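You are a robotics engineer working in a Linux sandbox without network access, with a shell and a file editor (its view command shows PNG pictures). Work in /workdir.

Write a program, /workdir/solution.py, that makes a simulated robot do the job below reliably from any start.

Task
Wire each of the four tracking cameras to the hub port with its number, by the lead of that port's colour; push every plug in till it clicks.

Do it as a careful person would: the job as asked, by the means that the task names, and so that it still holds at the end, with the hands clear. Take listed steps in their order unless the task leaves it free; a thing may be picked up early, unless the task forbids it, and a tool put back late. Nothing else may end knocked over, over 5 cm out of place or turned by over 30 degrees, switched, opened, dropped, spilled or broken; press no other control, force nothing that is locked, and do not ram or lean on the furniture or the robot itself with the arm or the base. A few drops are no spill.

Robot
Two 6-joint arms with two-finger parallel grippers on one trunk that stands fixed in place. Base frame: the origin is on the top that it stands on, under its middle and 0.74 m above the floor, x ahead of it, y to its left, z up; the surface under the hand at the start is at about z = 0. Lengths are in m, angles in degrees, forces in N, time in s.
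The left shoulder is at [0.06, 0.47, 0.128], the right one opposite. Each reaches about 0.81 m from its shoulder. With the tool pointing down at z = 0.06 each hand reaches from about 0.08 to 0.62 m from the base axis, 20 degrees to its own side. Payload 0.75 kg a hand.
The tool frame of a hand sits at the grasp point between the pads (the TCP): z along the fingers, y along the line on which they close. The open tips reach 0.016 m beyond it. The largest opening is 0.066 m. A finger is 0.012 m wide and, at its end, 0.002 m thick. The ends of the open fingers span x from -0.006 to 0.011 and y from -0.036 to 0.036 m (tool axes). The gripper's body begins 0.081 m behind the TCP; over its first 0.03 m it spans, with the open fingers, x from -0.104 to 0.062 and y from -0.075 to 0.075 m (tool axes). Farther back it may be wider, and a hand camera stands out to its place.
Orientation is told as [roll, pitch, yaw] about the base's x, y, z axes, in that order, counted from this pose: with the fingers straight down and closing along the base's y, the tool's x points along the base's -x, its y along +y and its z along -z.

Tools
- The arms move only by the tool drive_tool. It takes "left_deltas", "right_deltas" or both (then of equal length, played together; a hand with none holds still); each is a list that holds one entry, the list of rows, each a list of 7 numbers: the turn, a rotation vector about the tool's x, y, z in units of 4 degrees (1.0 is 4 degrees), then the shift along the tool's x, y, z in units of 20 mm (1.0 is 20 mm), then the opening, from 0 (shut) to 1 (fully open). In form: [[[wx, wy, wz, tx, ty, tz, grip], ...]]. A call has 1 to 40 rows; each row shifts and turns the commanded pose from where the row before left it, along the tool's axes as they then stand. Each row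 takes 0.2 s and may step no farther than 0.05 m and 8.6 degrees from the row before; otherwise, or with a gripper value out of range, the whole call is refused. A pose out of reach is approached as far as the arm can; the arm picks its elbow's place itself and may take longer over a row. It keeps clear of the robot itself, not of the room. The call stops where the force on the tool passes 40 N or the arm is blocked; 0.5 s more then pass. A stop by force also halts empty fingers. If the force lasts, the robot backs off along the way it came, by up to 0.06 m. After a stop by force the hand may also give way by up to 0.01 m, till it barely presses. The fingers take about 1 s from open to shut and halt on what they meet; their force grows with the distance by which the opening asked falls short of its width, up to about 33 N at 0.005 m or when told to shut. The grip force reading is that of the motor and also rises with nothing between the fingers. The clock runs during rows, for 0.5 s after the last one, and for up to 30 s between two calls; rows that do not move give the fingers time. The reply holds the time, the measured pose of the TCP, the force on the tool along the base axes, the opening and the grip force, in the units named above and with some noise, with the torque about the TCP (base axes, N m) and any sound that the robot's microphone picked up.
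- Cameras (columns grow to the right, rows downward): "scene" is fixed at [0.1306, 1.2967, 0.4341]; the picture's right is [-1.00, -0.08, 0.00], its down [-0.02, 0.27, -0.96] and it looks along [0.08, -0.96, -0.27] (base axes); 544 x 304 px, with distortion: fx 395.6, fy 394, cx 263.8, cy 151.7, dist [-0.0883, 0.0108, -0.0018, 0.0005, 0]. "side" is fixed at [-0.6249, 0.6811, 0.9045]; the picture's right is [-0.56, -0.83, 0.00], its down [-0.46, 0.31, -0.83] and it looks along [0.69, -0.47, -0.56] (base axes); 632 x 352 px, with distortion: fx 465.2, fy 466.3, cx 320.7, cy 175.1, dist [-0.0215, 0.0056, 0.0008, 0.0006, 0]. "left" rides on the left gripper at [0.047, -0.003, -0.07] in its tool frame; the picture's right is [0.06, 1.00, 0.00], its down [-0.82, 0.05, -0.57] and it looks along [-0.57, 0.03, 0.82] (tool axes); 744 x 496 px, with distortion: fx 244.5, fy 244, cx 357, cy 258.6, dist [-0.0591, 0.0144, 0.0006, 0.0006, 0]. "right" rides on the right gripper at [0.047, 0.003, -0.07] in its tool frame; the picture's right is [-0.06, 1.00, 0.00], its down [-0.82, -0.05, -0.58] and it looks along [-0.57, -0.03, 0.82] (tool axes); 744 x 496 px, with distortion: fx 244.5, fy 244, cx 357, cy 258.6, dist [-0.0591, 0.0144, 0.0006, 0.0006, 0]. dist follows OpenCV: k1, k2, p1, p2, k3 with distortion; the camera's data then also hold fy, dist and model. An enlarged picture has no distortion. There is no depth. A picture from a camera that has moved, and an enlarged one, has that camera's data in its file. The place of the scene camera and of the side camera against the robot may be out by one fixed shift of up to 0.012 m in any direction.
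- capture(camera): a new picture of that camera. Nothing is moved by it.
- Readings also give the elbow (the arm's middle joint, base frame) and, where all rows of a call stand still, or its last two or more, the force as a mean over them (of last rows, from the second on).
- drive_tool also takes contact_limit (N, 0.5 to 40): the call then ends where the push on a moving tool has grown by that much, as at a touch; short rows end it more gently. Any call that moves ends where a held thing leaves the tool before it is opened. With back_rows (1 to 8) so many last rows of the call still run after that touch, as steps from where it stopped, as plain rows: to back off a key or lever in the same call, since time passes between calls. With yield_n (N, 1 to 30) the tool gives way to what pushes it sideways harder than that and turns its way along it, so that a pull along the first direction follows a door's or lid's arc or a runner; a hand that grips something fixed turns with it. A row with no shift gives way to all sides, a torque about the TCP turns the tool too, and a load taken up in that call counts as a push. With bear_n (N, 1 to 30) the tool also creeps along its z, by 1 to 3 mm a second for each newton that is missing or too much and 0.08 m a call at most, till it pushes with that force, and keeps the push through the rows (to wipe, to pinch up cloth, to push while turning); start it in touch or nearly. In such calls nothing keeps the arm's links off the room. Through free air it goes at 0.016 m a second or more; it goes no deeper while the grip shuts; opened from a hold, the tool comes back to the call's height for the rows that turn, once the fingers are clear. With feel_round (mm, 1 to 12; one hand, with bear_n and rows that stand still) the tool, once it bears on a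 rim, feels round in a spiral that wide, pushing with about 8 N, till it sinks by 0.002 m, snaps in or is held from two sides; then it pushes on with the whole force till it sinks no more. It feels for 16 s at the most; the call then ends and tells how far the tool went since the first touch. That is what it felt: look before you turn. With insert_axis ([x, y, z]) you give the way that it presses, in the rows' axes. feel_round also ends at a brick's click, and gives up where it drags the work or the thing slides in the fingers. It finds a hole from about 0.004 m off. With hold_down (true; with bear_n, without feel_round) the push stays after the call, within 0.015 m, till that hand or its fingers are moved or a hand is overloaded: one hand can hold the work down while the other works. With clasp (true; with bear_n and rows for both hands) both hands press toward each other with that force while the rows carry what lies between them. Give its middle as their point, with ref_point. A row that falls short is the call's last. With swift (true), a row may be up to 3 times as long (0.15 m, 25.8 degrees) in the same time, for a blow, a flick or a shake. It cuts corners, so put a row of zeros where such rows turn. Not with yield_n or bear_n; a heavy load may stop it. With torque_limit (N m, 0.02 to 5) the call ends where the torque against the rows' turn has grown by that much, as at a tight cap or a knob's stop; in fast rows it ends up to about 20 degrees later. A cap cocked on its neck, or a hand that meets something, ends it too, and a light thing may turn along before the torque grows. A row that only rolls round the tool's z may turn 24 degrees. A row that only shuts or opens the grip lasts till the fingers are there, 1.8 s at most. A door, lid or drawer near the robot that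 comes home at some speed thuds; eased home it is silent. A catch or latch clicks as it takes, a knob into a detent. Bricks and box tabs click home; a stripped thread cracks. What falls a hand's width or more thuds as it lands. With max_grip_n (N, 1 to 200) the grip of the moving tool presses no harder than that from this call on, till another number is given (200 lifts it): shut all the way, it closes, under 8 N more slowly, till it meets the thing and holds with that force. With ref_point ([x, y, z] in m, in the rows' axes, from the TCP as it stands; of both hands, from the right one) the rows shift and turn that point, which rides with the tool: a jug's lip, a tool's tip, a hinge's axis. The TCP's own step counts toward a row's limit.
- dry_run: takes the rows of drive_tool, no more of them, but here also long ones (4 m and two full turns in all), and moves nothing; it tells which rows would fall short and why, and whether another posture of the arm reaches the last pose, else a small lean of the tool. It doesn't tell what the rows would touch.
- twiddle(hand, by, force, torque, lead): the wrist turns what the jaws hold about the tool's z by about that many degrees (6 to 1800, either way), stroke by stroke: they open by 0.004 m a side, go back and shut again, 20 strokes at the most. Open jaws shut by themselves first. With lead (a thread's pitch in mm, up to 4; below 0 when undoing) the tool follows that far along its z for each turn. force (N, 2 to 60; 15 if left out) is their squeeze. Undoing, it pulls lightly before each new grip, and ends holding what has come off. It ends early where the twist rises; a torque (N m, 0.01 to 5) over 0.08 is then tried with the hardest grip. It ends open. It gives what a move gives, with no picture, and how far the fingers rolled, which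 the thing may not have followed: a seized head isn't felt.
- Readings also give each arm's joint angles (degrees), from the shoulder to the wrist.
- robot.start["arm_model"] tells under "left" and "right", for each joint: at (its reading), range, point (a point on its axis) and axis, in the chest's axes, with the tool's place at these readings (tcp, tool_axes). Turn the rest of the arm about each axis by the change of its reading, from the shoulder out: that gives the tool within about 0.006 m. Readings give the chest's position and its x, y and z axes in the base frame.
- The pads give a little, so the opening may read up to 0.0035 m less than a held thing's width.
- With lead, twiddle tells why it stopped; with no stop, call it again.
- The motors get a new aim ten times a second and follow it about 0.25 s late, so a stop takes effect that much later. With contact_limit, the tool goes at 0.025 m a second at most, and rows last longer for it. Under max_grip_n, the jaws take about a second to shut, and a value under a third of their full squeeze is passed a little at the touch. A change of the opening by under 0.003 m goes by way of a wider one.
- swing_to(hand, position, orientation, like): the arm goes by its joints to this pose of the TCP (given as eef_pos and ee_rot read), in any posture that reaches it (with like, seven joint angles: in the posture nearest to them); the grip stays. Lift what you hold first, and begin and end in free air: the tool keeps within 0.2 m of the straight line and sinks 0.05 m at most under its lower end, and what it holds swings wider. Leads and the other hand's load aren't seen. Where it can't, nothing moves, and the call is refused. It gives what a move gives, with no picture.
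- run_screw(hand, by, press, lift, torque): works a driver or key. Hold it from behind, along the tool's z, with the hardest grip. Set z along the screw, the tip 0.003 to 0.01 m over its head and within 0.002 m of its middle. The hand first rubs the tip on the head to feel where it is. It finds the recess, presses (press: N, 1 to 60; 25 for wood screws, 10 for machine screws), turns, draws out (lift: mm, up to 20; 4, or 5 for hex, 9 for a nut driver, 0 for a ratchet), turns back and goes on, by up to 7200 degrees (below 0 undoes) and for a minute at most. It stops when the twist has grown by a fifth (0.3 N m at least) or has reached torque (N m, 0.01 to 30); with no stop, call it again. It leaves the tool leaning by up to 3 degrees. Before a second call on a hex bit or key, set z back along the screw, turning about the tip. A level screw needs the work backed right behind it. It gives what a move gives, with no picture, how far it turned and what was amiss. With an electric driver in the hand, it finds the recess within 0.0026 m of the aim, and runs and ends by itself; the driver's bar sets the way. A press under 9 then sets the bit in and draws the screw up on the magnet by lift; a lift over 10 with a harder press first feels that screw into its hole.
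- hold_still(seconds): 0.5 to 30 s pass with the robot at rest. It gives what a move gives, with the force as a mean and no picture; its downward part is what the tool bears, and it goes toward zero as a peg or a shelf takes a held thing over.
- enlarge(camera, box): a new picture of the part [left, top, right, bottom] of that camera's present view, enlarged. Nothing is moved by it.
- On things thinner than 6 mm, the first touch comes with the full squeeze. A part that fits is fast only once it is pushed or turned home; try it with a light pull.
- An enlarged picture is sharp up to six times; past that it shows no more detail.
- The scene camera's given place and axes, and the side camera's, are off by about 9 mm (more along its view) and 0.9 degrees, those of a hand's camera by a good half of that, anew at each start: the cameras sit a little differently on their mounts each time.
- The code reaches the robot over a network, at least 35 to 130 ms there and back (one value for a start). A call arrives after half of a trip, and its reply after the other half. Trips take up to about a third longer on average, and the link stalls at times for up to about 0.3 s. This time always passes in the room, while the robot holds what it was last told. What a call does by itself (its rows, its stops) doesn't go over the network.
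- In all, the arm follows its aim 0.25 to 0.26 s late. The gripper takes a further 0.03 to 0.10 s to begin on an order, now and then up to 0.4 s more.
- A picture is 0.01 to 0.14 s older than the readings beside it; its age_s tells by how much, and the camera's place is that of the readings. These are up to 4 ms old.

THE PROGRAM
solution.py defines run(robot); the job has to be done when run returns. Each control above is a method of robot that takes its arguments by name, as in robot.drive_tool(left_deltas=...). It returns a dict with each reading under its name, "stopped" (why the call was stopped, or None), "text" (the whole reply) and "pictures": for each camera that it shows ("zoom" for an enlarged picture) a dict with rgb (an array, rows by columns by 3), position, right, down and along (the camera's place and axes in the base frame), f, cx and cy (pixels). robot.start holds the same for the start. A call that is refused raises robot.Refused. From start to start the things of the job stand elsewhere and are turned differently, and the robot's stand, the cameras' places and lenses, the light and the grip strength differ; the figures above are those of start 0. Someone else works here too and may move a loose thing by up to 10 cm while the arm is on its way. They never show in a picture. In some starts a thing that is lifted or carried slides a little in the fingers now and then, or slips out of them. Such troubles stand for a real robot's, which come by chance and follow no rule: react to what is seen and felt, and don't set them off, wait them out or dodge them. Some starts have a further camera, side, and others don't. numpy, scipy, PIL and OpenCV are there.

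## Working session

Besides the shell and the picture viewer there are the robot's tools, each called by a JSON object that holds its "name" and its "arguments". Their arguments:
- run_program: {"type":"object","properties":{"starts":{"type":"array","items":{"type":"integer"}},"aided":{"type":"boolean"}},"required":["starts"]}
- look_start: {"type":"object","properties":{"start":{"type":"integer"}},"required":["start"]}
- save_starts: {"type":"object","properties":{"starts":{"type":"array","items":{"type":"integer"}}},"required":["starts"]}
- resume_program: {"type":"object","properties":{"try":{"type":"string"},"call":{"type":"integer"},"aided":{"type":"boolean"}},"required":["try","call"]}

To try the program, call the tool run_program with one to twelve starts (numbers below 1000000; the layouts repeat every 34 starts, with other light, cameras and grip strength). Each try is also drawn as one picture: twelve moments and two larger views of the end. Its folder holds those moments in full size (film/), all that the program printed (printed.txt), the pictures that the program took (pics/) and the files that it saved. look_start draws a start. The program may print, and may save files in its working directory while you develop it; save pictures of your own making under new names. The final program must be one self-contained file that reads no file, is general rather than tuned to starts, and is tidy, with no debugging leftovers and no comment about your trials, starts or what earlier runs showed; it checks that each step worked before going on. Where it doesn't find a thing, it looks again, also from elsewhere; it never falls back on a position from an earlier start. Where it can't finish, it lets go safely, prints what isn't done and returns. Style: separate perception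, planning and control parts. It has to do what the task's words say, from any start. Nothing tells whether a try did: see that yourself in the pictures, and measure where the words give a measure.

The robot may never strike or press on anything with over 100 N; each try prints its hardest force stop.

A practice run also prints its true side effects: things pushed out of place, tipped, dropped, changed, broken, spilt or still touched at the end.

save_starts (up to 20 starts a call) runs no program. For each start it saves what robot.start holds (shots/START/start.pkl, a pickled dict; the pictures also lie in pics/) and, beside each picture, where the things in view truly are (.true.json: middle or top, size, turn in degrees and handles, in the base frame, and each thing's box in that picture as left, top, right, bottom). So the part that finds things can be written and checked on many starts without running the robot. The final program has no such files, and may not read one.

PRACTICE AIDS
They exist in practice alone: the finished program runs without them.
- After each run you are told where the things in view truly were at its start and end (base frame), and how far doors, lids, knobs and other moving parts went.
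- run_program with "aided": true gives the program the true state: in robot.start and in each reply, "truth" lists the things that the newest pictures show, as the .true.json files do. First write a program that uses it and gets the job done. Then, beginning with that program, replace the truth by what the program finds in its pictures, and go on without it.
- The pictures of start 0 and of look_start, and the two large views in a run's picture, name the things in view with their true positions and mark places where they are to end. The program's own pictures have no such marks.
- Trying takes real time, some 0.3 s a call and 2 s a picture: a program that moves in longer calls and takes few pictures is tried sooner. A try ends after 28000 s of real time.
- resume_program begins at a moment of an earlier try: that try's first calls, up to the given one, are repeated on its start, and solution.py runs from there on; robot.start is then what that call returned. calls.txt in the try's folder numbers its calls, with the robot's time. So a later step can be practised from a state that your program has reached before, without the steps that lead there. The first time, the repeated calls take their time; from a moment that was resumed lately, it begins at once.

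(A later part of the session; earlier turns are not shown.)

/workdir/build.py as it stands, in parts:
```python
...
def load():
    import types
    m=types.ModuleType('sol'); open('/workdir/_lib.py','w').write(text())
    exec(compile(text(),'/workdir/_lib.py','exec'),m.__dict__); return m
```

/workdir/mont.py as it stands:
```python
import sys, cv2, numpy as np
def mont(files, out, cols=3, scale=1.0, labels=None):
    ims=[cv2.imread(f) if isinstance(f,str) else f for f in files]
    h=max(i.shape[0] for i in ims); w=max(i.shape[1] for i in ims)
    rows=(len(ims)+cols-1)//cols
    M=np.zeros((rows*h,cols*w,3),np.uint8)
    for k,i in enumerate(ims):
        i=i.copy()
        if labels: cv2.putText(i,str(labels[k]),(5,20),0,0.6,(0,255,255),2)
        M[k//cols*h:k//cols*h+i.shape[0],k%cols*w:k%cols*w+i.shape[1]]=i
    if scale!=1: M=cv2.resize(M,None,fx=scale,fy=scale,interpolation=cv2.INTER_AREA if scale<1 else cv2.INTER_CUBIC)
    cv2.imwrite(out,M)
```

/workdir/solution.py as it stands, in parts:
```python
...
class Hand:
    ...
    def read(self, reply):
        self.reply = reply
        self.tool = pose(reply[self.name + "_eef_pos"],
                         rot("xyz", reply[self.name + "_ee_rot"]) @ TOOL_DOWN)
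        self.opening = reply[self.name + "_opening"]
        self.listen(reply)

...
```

{"name": "run_program", "arguments": {"starts": [122,123,124,125,126,127,128,129,130,131,132,133]}}

```text
start 122: the program ran to its end; ended at 480 s after 356 calls; force stops 1, the hardest at 40 N; side effects: none; picture: runs/043_start122/film.png
truly, at the start (base frame, m): blue lead middle [0.221, -0.077, 0.003]; blue plug middle [0.205, 0.244, 0.008], turned 3.0 degrees; blue plug middle [0.236, -0.398, 0.008], turned -177.0 degrees; red lead middle [0.344, 0.089, 0.004]; red plug middle [0.386, 0.403, 0.008], turned -1.0 degrees; red plug middle [0.259, -0.214, 0.008], turned 169.0 degrees; green lead middle [0.311, -0.011, 0.003]; green plug middle [0.336, 0.305, 0.008], turned -8.0 degrees; green plug middle [0.272, -0.328, 0.008], turned 175.0 degrees; yellow lead middle [0.379, -0.068, 0.003]; yellow plug middle [0.418, 0.251, 0.008], turned -7.0 degrees; yellow plug middle [0.339, -0.387, 0.008], turned 173.0 degrees
truly, at the end (base frame, m): blue lead middle [0.297, -0.129, 0.014]; blue plug middle [0.461, -0.055, 0.034], turned -90.0 degrees; blue plug middle [0.461, -0.195, 0.034], turned -90.0 degrees; red lead middle [0.3, 0.17, 0.014]; red plug middle [0.461, 0.235, 0.034], turned -90.0 degrees; red plug middle [0.461, 0.095, 0.034], turned -90.0 degrees; green lead middle [0.319, 0.183, 0.013]; green plug middle [0.461, 0.365, 0.034], turned -90.0 degrees; green plug middle [0.461, -0.005, 0.034], turned -90.0 degrees; yellow lead middle [0.318, -0.14, 0.012]; yellow plug middle [0.461, 0.045, 0.034], turned -90.0 degrees; yellow plug middle [0.461, -0.325, 0.034], turned -90.0 degrees

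start 123: the program ran to its end; ended at 533 s after 400 calls; force stops 2, the hardest at 40 N; side effects: none; picture: runs/043_start123/film.png
truly, at the start (base frame, m): blue lead middle [0.209, -0.101, 0.003]; blue plug middle [0.147, 0.215, 0.008], turned 11.0 degrees; blue plug middle [0.27, -0.416, 0.008], turned -169.0 degrees; red lead middle [0.362, 0.119, 0.003]; red plug middle [0.383, 0.44, 0.008], turned -3.0 degrees; red plug middle [0.345, -0.202, 0.008], turned 177.0 degrees; green lead middle [0.309, -0.009, 0.003]; green plug middle [0.321, 0.312, 0.008], turned -2.0 degrees; green plug middle [0.299, -0.33, 0.008], turned 178.0 degrees; yellow lead middle [0.394, -0.051, 0.003]; yellow plug middle [0.404, 0.271, 0.008], turned -2.0 degrees; yellow plug middle [0.384, -0.372, 0.008], turned 178.0 degrees
truly, at the end (base frame, m): blue lead middle [0.297, -0.132, 0.014]; blue plug middle [0.461, -0.055, 0.034], turned -90.0 degrees; blue plug middle [0.461, -0.195, 0.034], turned -90.0 degrees; red lead middle [0.315, 0.145, 0.014]; red plug middle [0.461, 0.235, 0.034], turned -90.0 degrees; red plug middle [0.461, 0.095, 0.034], turned -89.0 degrees; green lead middle [0.317, 0.176, 0.014]; green plug middle [0.461, 0.365, 0.034], turned -90.0 degrees; green plug middle [0.461, -0.005, 0.034], turned -90.0 degrees; yellow lead middle [0.319, -0.13, 0.012]; yellow plug middle [0.461, 0.045, 0.034], turned -90.0 degrees; yellow plug middle [0.461, -0.325, 0.034], turned -90.0 degrees

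start 124: the program ran to its end; ended at 676 s after 469 calls; force stops 1, the hardest at 40 N; side effects: none; picture: runs/043_start124/film.png
truly, at the start (base frame, m): blue lead middle [0.175, -0.064, 0.003]; blue plug middle [0.139, 0.255, 0.008], turned 7.0 degrees; blue plug middle [0.212, -0.384, 0.008], turned -173.0 degrees; red lead middle [0.275, 0.142, 0.004]; red plug middle [0.289, 0.456, 0.008], turned -3.0 degrees; red plug middle [0.219, -0.166, 0.008], turned 173.0 degrees; green lead middle [0.259, 0.09, 0.004]; green plug middle [0.218, 0.408, 0.008], turned 7.0 degrees; green plug middle [0.298, -0.229, 0.012], turned -173.0 degrees; yellow lead middle [0.311, -0.055, 0.003]; yellow plug middle [0.341, 0.266, 0.008], turned -6.0 degrees; yellow plug middle [0.278, -0.374, 0.008], turned 174.0 degrees
truly, at the end (base frame, m): blue lead middle [0.285, -0.044, 0.018]; blue plug middle [0.411, -0.054, 0.034], turned -91.0 degrees; blue plug middle [0.411, -0.195, 0.034], turned -90.0 degrees; red lead middle [0.251, 0.179, 0.013]; red plug middle [0.411, 0.235, 0.034], turned -91.0 degrees; red plug middle [0.411, 0.094, 0.035], turned -89.0 degrees; green lead middle [0.271, 0.176, 0.013]; green plug middle [0.411, 0.365, 0.034], turned -90.0 degrees; green plug middle [0.411, -0.005, 0.034], turned -90.0 degrees; yellow lead middle [0.272, -0.142, 0.012]; yellow plug middle [0.411, 0.045, 0.034], turned -90.0 degrees; yellow plug middle [0.411, -0.325, 0.034], turned -90.0 degrees

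start 125: the program ran to its end; ended at 525 s after 395 calls; force stops 1, the hardest at 40 N; side effects: none; picture: runs/043_start125/film.png
truly, at the start (base frame, m): blue lead middle [0.327, -0.119, 0.003]; blue plug middle [0.365, 0.2, 0.008], turned -4.0 degrees; blue plug middle [0.256, -0.432, 0.008], turned 169.0 degrees; red lead middle [0.185, 0.03, 0.003]; red plug middle [0.158, 0.351, 0.008], turned 5.0 degrees; red plug middle [0.215, -0.289, 0.008], turned -175.0 degrees; green lead middle [0.306, 0.078, 0.003]; green plug middle [0.327, 0.397, 0.008], turned -4.0 degrees; green plug middle [0.3, -0.241, 0.011], turned -177.0 degrees; yellow lead middle [0.281, 0.012, 0.003]; yellow plug middle [0.265, 0.331, 0.008], turned 12.0 degrees; yellow plug middle [0.259, -0.308, 0.008], turned 176.0 degrees
truly, at the end (base frame, m): blue lead middle [0.37, -0.196, 0.01]; blue plug middle [0.411, -0.055, 0.034], turned -90.0 degrees; blue plug middle [0.411, -0.195, 0.034], turned -90.0 degrees; red lead middle [0.249, 0.17, 0.014]; red plug middle [0.411, 0.235, 0.034], turned -90.0 degrees; red plug middle [0.411, 0.095, 0.034], turned -90.0 degrees; green lead middle [0.32, 0.122, 0.011]; green plug middle [0.411, -0.006, 0.034], turned -88.0 degrees; yellow lead middle [0.267, -0.141, 0.013]; yellow plug middle [0.411, 0.045, 0.035], turned -91.0 degrees; yellow plug middle [0.411, -0.325, 0.034], turned -90.0 degrees

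start 126: the program ran to its end; ended at 757 s after 573 calls; force stops 0; side effects: none; picture: runs/043_start126/film.png
truly, at the start (base frame, m): blue lead middle [0.243, -0.146, 0.003]; blue plug middle [0.263, 0.171, 0.008], turned 5.0 degrees; blue plug middle [0.174, -0.457, 0.008], turned 172.0 degrees; red lead middle [0.135, 0.075, 0.003]; red plug middle [0.181, 0.393, 0.008], turned -8.0 degrees; red plug middle [0.093, -0.244, 0.008], turned 172.0 degrees; green lead middle [0.217, -0.051, 0.004]; green plug middle [0.2, 0.266, 0.008], turned 2.0 degrees; green plug middle [0.259, -0.364, 0.008], turned -166.0 degrees; yellow lead middle [0.301, 0.008, 0.003]; yellow plug middle [0.313, 0.329, 0.008], turned -1.0 degrees; yellow plug middle [0.283, -0.312, 0.008], turned 177.0 degrees
truly, at the end (base frame, m): blue lead middle [0.237, -0.058, 0.018]; blue plug middle [0.361, -0.055, 0.035], turned -90.0 degrees; blue plug middle [0.361, -0.195, 0.034], turned -90.0 degrees; red lead middle [0.242, 0.087, 0.018]; red plug middle [0.361, 0.235, 0.034], turned -90.0 degrees; red plug middle [0.361, 0.095, 0.034], turned -89.0 degrees; green lead middle [0.253, 0.132, 0.022]; green plug middle [0.361, 0.365, 0.034], turned -90.0 degrees; green plug middle [0.361, -0.005, 0.034], turned -89.0 degrees; yellow lead middle [0.218, -0.142, 0.011]; yellow plug middle [0.361, 0.045, 0.034], turned -90.0 degrees; yellow plug middle [0.361, -0.325, 0.034], turned -90.0 degrees

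start 127: the program ran to its end; ended at 541 s after 406 calls; force stops 0; side effects: none; picture: runs/043_start127/film.png
truly, at the start (base frame, m): blue lead middle [0.196, 0.054, 0.003]; blue plug middle [0.171, 0.375, 0.008], turned 5.0 degrees; blue plug middle [0.221, -0.266, 0.008], turned -175.0 degrees; red lead middle [0.244, 0.177, 0.003]; red plug middle [0.193, 0.495, 0.008], turned 9.0 degrees; red plug middle [0.298, -0.139, 0.008], turned -171.0 degrees; green lead middle [0.384, 0.215, 0.003]; green plug middle [0.343, 0.533, 0.008], turned 7.0 degrees; green plug middle [0.439, -0.101, 0.008], turned -179.0 degrees; yellow lead middle [0.403, 0.067, 0.004]; yellow plug middle [0.413, 0.382, 0.008], turned 8.0 degrees; yellow plug middle [0.369, -0.249, 0.008], turned 176.0 degrees
truly, at the end (base frame, m): blue lead middle [0.298, -0.058, 0.015]; blue plug middle [0.461, -0.005, 0.034], turned -91.0 degrees; blue plug middle [0.461, -0.145, 0.035], turned -90.0 degrees; red lead middle [0.299, 0.223, 0.014]; red plug middle [0.461, 0.285, 0.034], turned -90.0 degrees; red plug middle [0.461, 0.145, 0.035], turned -90.0 degrees; green lead middle [0.32, 0.227, 0.012]; green plug middle [0.461, 0.415, 0.034], turned -89.0 degrees; green plug middle [0.461, 0.045, 0.034], turned -90.0 degrees; yellow lead middle [0.318, -0.086, 0.013]; yellow plug middle [0.461, 0.095, 0.034], turned -90.0 degrees; yellow plug middle [0.461, -0.275, 0.034], turned -90.0 degrees

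start 128: the program ran to its end; ended at 638 s after 485 calls; force stops 0; side effects: none; picture: runs/043_start128/film.png
truly, at the start (base frame, m): blue lead middle [0.091, -0.017, 0.003]; blue plug middle [0.104, 0.304, 0.008], turned -2.0 degrees; blue plug middle [0.078, -0.339, 0.008], turned 178.0 degrees; red lead middle [0.211, 0.177, 0.003]; red plug middle [0.23, 0.498, 0.008], turned -3.0 degrees; red plug middle [0.194, -0.144, 0.008], turned 177.0 degrees; green lead middle [0.31, -0.041, 0.003]; green plug middle [0.325, 0.28, 0.008], turned -3.0 degrees; green plug middle [0.297, -0.362, 0.008], turned 177.0 degrees; yellow lead middle [0.268, 0.068, 0.003]; yellow plug middle [0.289, 0.389, 0.008], turned -4.0 degrees; yellow plug middle [0.245, -0.252, 0.008], turned 176.0 degrees
truly, at the end (base frame, m): blue lead middle [0.208, -0.045, 0.013]; blue plug middle [0.361, -0.004, 0.034], turned -93.0 degrees; blue plug middle [0.361, -0.145, 0.034], turned -88.0 degrees; red lead middle [0.209, 0.205, 0.016]; red plug middle [0.361, 0.286, 0.034], turned -92.0 degrees; red plug middle [0.361, 0.145, 0.034], turned -90.0 degrees; green lead middle [0.223, 0.211, 0.012]; green plug middle [0.361, 0.415, 0.034], turned -90.0 degrees; green plug middle [0.361, 0.045, 0.035], turned -90.0 degrees; yellow lead middle [0.229, -0.061, 0.015]; yellow plug middle [0.361, 0.096, 0.034], turned -92.0 degrees; yellow plug middle [0.361, -0.275, 0.034], turned -90.0 degrees

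start 129: the program ran to its end; ended at 708 s after 538 calls; force stops 1, the hardest at 40 N; side effects: none; picture: runs/043_start129/film.png
truly, at the start (base frame, m): blue lead middle [0.126, 0.041, 0.003]; blue plug middle [0.128, 0.363, 0.008], turned 0.0 degrees; blue plug middle [0.124, -0.28, 0.008], turned 180.0 degrees; red lead middle [0.238, 0.099, 0.003]; red plug middle [0.241, 0.421, 0.008], turned 0.0 degrees; red plug middle [0.239, -0.222, 0.008], turned 180.0 degrees; green lead middle [0.34, 0.08, 0.003]; green plug middle [0.324, 0.401, 0.008], turned 3.0 degrees; green plug middle [0.358, -0.241, 0.008], turned -177.0 degrees; yellow lead middle [0.411, 0.019, 0.003]; yellow plug middle [0.404, 0.341, 0.008], turned 1.0 degrees; yellow plug middle [0.415, -0.302, 0.008], turned -179.0 degrees
truly, at the end (base frame, m): blue lead middle [0.289, -0.059, 0.017]; blue plug middle [0.411, -0.055, 0.034], turned -90.0 degrees; blue plug middle [0.411, -0.195, 0.034], turned -90.0 degrees; red lead middle [0.272, 0.122, 0.016]; red plug middle [0.411, 0.235, 0.034], turned -90.0 degrees; red plug middle [0.411, 0.094, 0.034], turned -89.0 degrees; green lead middle [0.268, 0.174, 0.012]; green plug middle [0.411, 0.365, 0.034], turned -90.0 degrees; green plug middle [0.411, -0.005, 0.034], turned -90.0 degrees; yellow lead middle [0.273, -0.115, 0.014]; yellow plug middle [0.411, 0.045, 0.034], turned -91.0 degrees; yellow plug middle [0.411, -0.325, 0.034], turned -90.0 degrees

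start 130: the program ran to its end; ended at 512 s after 377 calls; force stops 0; side effects: none; picture: runs/043_start130/film.png
truly, at the start (base frame, m): blue lead middle [0.321, -0.106, 0.004]; blue plug middle [0.335, 0.208, 0.008], turned 12.0 degrees; blue plug middle [0.228, -0.409, 0.008], turned 165.0 degrees; red lead middle [0.237, 0.163, 0.003]; red plug middle [0.26, 0.484, 0.008], turned -4.0 degrees; red plug middle [0.217, -0.158, 0.008], turned 176.0 degrees; green lead middle [0.369, 0.098, 0.003]; green plug middle [0.381, 0.419, 0.008], turned -1.0 degrees; green plug middle [0.354, -0.224, 0.008], turned 178.0 degrees; yellow lead middle [0.305, -0.015, 0.003]; yellow plug middle [0.31, 0.303, 0.008], turned -1.0 degrees; yellow plug middle [0.291, -0.324, 0.008], turned 159.0 degrees
truly, at the end (base frame, m): blue lead middle [0.266, -0.175, 0.014]; blue plug middle [0.411, -0.055, 0.034], turned -90.0 degrees; blue plug middle [0.411, -0.195, 0.035], turned -89.0 degrees; red lead middle [0.25, 0.177, 0.014]; red plug middle [0.411, 0.235, 0.034], turned -90.0 degrees; red plug middle [0.411, 0.095, 0.034], turned -90.0 degrees; green lead middle [0.306, 0.131, 0.011]; green plug middle [0.411, 0.365, 0.034], turned -90.0 degrees; green plug middle [0.411, -0.005, 0.034], turned -88.0 degrees; yellow lead middle [0.289, -0.158, 0.012]; yellow plug middle [0.411, 0.045, 0.034], turned -90.0 degrees; yellow plug middle [0.411, -0.325, 0.034], turned -90.0 degrees

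start 131: the program ran to its end; ended at 1191 s after 845 calls; force stops 0; side effects: none; picture: runs/043_start131/film.png
truly, at the start (base frame, m): blue lead middle [0.254, -0.123, 0.003]; blue plug middle [0.249, 0.198, 0.008], turned 1.0 degrees; blue plug middle [0.259, -0.445, 0.008], turned -179.0 degrees; red lead middle [0.354, -0.076, 0.005]; red plug middle [0.292, 0.235, 0.008], turned 4.0 degrees; red plug middle [0.407, -0.391, 0.008], turned -180.0 degrees; green lead middle [0.382, 0.11, 0.006]; green plug middle [0.393, 0.429, 0.008], turned -7.0 degrees; green plug middle [0.32, -0.196, 0.008], turned 146.0 degrees; yellow lead middle [0.386, -0.04, 0.006]; yellow plug middle [0.391, 0.28, 0.008], turned -3.0 degrees; yellow plug middle [0.367, -0.359, 0.008], turned 173.0 degrees
truly, at the end (base frame, m): blue lead middle [0.246, -0.105, 0.017]; blue plug middle [0.41, -0.055, 0.034], turned -90.0 degrees; blue plug middle [0.412, -0.195, 0.034], turned -90.0 degrees; red lead middle [0.297, 0.091, 0.021]; red plug middle [0.411, 0.235, 0.034], turned -90.0 degrees; red plug middle [0.411, 0.095, 0.034], turned -90.0 degrees; green lead middle [0.27, 0.18, 0.012]; green plug middle [0.411, 0.365, 0.034], turned -90.0 degrees; green plug middle [0.411, -0.005, 0.034], turned -90.0 degrees; yellow lead middle [0.282, -0.113, 0.012]; yellow plug middle [0.411, 0.045, 0.034], turned -91.0 degrees; yellow plug middle [0.411, -0.324, 0.034], turned -93.0 degrees

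start 132: the program ran to its end; ended at 566 s after 432 calls; force stops 0; side effects: none; picture: runs/043_start132/film.png
truly, at the start (base frame, m): blue lead middle [0.153, -0.001, 0.003]; blue plug middle [0.183, 0.319, 0.008], turned -5.0 degrees; blue plug middle [0.124, -0.322, 0.008], turned 175.0 degrees; red lead middle [0.214, 0.047, 0.003]; red plug middle [0.232, 0.368, 0.008], turned -3.0 degrees; red plug middle [0.199, -0.274, 0.008], turned 177.0 degrees; green lead middle [0.338, 0.044, 0.003]; green plug middle [0.273, 0.357, 0.008], turned 11.0 degrees; green plug middle [0.405, -0.27, 0.008], turned -168.0 degrees; yellow lead middle [0.343, 0.049, 0.004]; yellow plug middle [0.355, 0.365, 0.008], turned 3.0 degrees; yellow plug middle [0.332, -0.267, 0.008], turned -175.0 degrees
truly, at the end (base frame, m): blue lead middle [0.249, -0.107, 0.015]; blue plug middle [0.411, -0.055, 0.034], turned -90.0 degrees; blue plug middle [0.411, -0.195, 0.034], turned -90.0 degrees; red lead middle [0.25, 0.177, 0.014]; red plug middle [0.411, 0.235, 0.034], turned -90.0 degrees; red plug middle [0.411, 0.095, 0.035], turned -90.0 degrees; green lead middle [0.272, 0.175, 0.012]; green plug middle [0.411, 0.365, 0.034], turned -90.0 degrees; green plug middle [0.411, -0.005, 0.034], turned -90.0 degrees; yellow lead middle [0.267, -0.138, 0.013]; yellow plug middle [0.411, 0.045, 0.034], turned -90.0 degrees; yellow plug middle [0.411, -0.325, 0.034], turned -90.0 degrees

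start 133: the program ran to its end; ended at 627 s after 479 calls; force stops 0; side effects: none; picture: runs/043_start133/film.png
truly, at the start (base frame, m): blue lead middle [0.232, -0.177, 0.003]; blue plug middle [0.197, 0.142, 0.008], turned 6.0 degrees; blue plug middle [0.267, -0.497, 0.008], turned -174.0 degrees; red lead middle [0.385, 0.078, 0.004]; red plug middle [0.3, 0.384, 0.008], turned 11.0 degrees; red plug middle [0.425, -0.234, 0.008], turned 175.0 degrees; green lead middle [0.298, -0.089, 0.003]; green plug middle [0.333, 0.23, 0.012], turned -8.0 degrees; green plug middle [0.273, -0.411, 0.008], turned 176.0 degrees; yellow lead middle [0.373, 0.028, 0.003]; yellow plug middle [0.382, 0.348, 0.008], turned 1.0 degrees; yellow plug middle [0.357, -0.292, 0.008], turned 179.0 degrees
truly, at the end (base frame, m): blue lead middle [0.297, -0.179, 0.014]; blue plug middle [0.461, -0.105, 0.035], turned -91.0 degrees; blue plug middle [0.461, -0.245, 0.034], turned -90.0 degrees; red lead middle [0.307, 0.096, 0.012]; red plug middle [0.461, 0.185, 0.034], turned -90.0 degrees; red plug middle [0.461, 0.045, 0.034], turned -90.0 degrees; green lead middle [0.319, 0.124, 0.014]; green plug middle [0.461, 0.315, 0.034], turned -90.0 degrees; green plug middle [0.461, -0.055, 0.034], turned -91.0 degrees; yellow lead middle [0.324, -0.177, 0.012]; yellow plug middle [0.461, -0.005, 0.034], turned -91.0 degrees; yellow plug middle [0.461, -0.375, 0.034], turned -90.0 degrees
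```

```bash
cd /workdir && for d in runs/042_start* runs/043_start*; do [ -s $d/printed.txt ] && echo $d && cat $d/printed.txt; done; python3 - <<'EOF'
import glob,cv2,json
from mont import mont
fs=sorted(glob.glob('runs/043_start125/pics/*.png'))[-8:]
print([ (f.split('/')[-1], [round(v,2) for v in json.load(open(f[:-4]+'.json'))['position']]) for f in fs])
mont([cv2.resize(cv2.imread(f),(744,496)) for f in fs],'v/a.png',4,0.55,[f.split('/')[-1] for f in fs])
EOF
```

```text
[('421_zoom.png', [0.34, 0.05, 0.18]), ('423_zoom.png', [0.34, 0.1, 0.17]), ('425_zoom.png', [0.34, 0.24, 0.16]), ('427_zoom.png', [0.34, 0.37, 0.17]), ('431_zoom.png', [0.34, -0.32, 0.17]), ('433_zoom.png', [0.34, -0.19, 0.17]), ('435_zoom.png', [0.34, -0.05, 0.16]), ('437_zoom.png', [0.34, -0.0, 0.16])]
```

View /workdir/v/a.png

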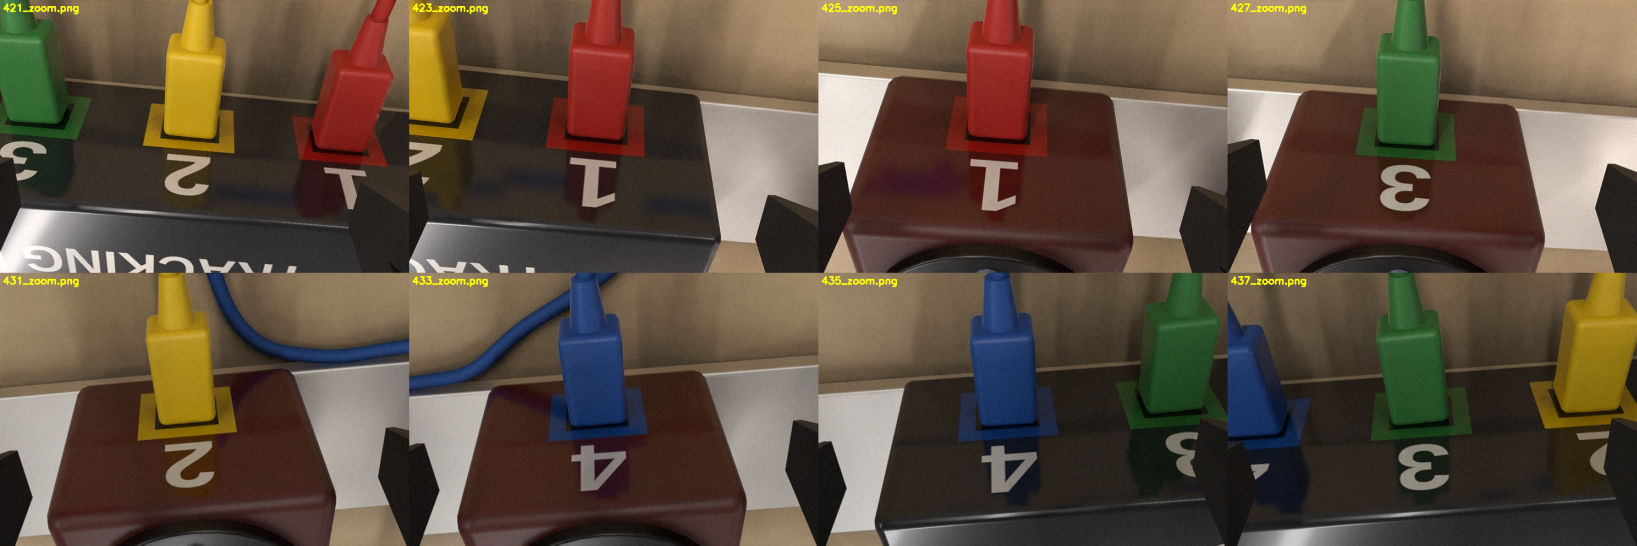

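View /workdir/runs/043_start125/film.png

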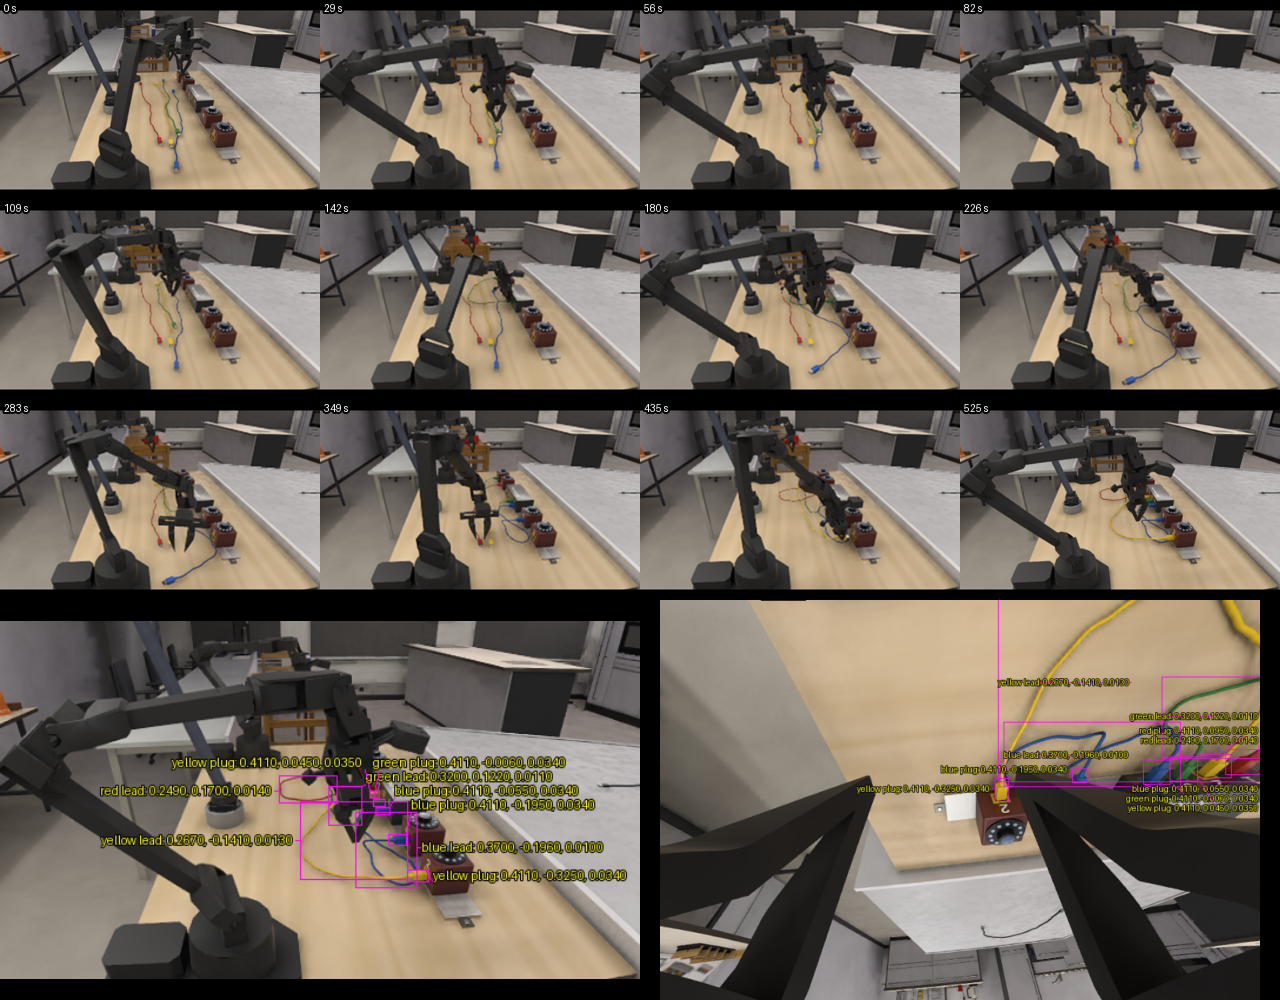

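View /workdir/runs/043_start131/film.png

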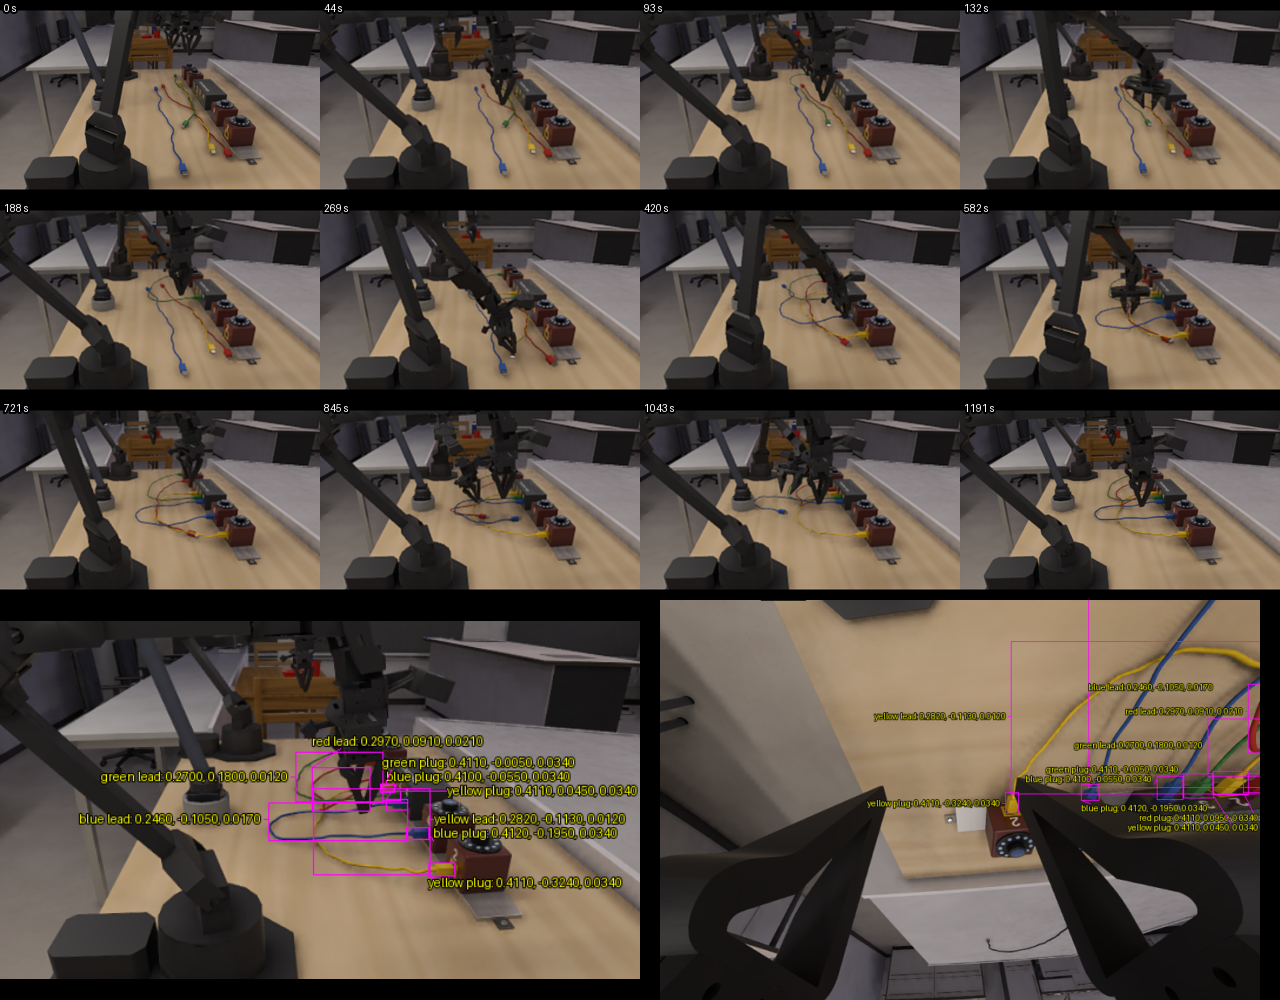

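```bash
cd /workdir && python3 - <<'EOF'
import glob,cv2,json,numpy as np
rows=[];extra=[]
for d in sorted(glob.glob('runs/04[123]_start*')):
    seats=[]
    for f in sorted(glob.glob(d+'/pics/*_zoom.json'),key=lambda f:int(f.split('/')[-1].split('_')[0])):
        j=json.load(open(f))
        if j['f']>800: seats.append((j['position'][1],f[:-5]+'.png'))
    if len(seats)!=8: extra.append((d.split('start')[1],len(seats)))
    last=sorted(seats[-8:],reverse=True)
    ims=[]
    for _,f in last:
        im=cv2.imread(f); h,w=im.shape[:2]
        ims.append(cv2.resize(im[int(.12*h):int(.9*h),int(.3*w):int(.7*w)],(62,80),interpolation=cv2.INTER_AREA))
    r=np.hstack(ims+[np.zeros((80,40,3),np.uint8)]); cv2.putText(r,d.split('start')[1],(498,45),0,0.5,(0,255,255),1); rows.append(r)
while len(rows)%3: rows.append(np.zeros_like(rows[0]))
cv2.imwrite('v/a.png',np.vstack([np.hstack(rows[i:i+3]) for i in range(0,len(rows),3)]))
print('runs with other than 8 seat checks:',extra)
import ast,re
t=open('solution.py').read(); tree=ast.parse(t)
names=[n.name for n in ast.walk(tree) if isinstance(n,(ast.FunctionDef,ast.ClassDef))]+[x.id for n in ast.walk(tree) if isinstance(n,ast.Assign) for tg in n.targets for x in ast.walk(tg) if isinstance(x,ast.Name) and x.id.isupper()]
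print('unused:',[n for n in set(names) if len(re.findall(r'\b'+n+r'\b',t))<2])
EOF
cmp solution.py solution_041.py && cmp solution.py runs/043_start133/solution.py && echo same-file; grep -n -E '#' solution.py | grep -v -E '# (---|===)' | cut -c1-140; grep -n -E 'print\(|truth|open\(|import ' solution.py | cut -c1-120
```

```text
runs with other than 8 seat checks: [('112', 16), ('131', 16)]
unused: ['rays']
same-file
20:# A plug, about the middle of its body.
28:# A socket's print, width by height: the coloured frame outside and inside, and the metal rim.
93:# Hue range and least saturation of each lead, once the picture is white balanced.
96:# The direction in RGB in which each socket frame differs from the dark face round it.
314:        # Too little is seen to tell its distance, so that stays as it was.
592:    # Unlike a plug, a socket's frame has no colour in its middle.
672:# Three edges of the +y finger as its camera sees them, in tool axes with the jaws shut:
673:# start, end and the direction away from the finger.
831:        # Under a roll, yaw and pitch add up to a larger turn.
879:        self.spots, self.missed = [], []    # where its plug was put down, and its lead not caught
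944:    ELBOW_ROOM = 0.235      # from a foot's axis; farther out the body is in no grasp's way
985:HOVER = 0.07            # height over a grasp from which the plug is first looked at
986:STAND_OFF = 0.055       # from a plug's nose to its socket, where lining up begins
987:CARRY_GAP = 0.11        # least distance from the rail at which a plug is carried or put down
988:LEAD_SPAN = 0.56        # how far apart a lead's plugs may be without a pull
989:RELEASE = BODY[1] + 0.013       # an opening that leaves room round a plug
991:STEEPEST_PITCH = 42     # beyond it the hand's camera comes too near the table
1302:PAD_GIVE = 0.0017       # the most by which a held plug reads narrower than it is
1322:        # The camera in the tool frame: as the readings have it, and as it really sits.
1624:            # Fingers that lean sideways get nearer the table once they are almost shut.
1699:    # Where the nose aims on each try, left of and above the socket's middle.
1845:MOST_TRIES = 40         # of taking or moving a plug, for each socket
1846:MOST_FUMBLES = 4        # vain tries in a row at taking a plug, before it is moved by its lead
1847:MOST_PULLS = 5          # at a lead, before its plug is taken even with another lead across it
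1849:MOST_ROUNDS = 6         # of wiring and checking
1850:SEATED_GAP = 0.0016     # the most that a plug which is home is seen to stand out
9:import itertools
10:import re
12:import cv2
13:import numpy as np
14:from scipy.sparse.csgraph import dijkstra
15:from scipy.spatial.transform import Rotation
2112:                print(f"Not done: the {colour} lead has {filled} of its 2 plugs in.")
2114:            print(f"Not sure: a {socket.colour} plug was not seen to be all the way in.")
2122:        print("Stopped, as the robot refused a call:", refusal)
```

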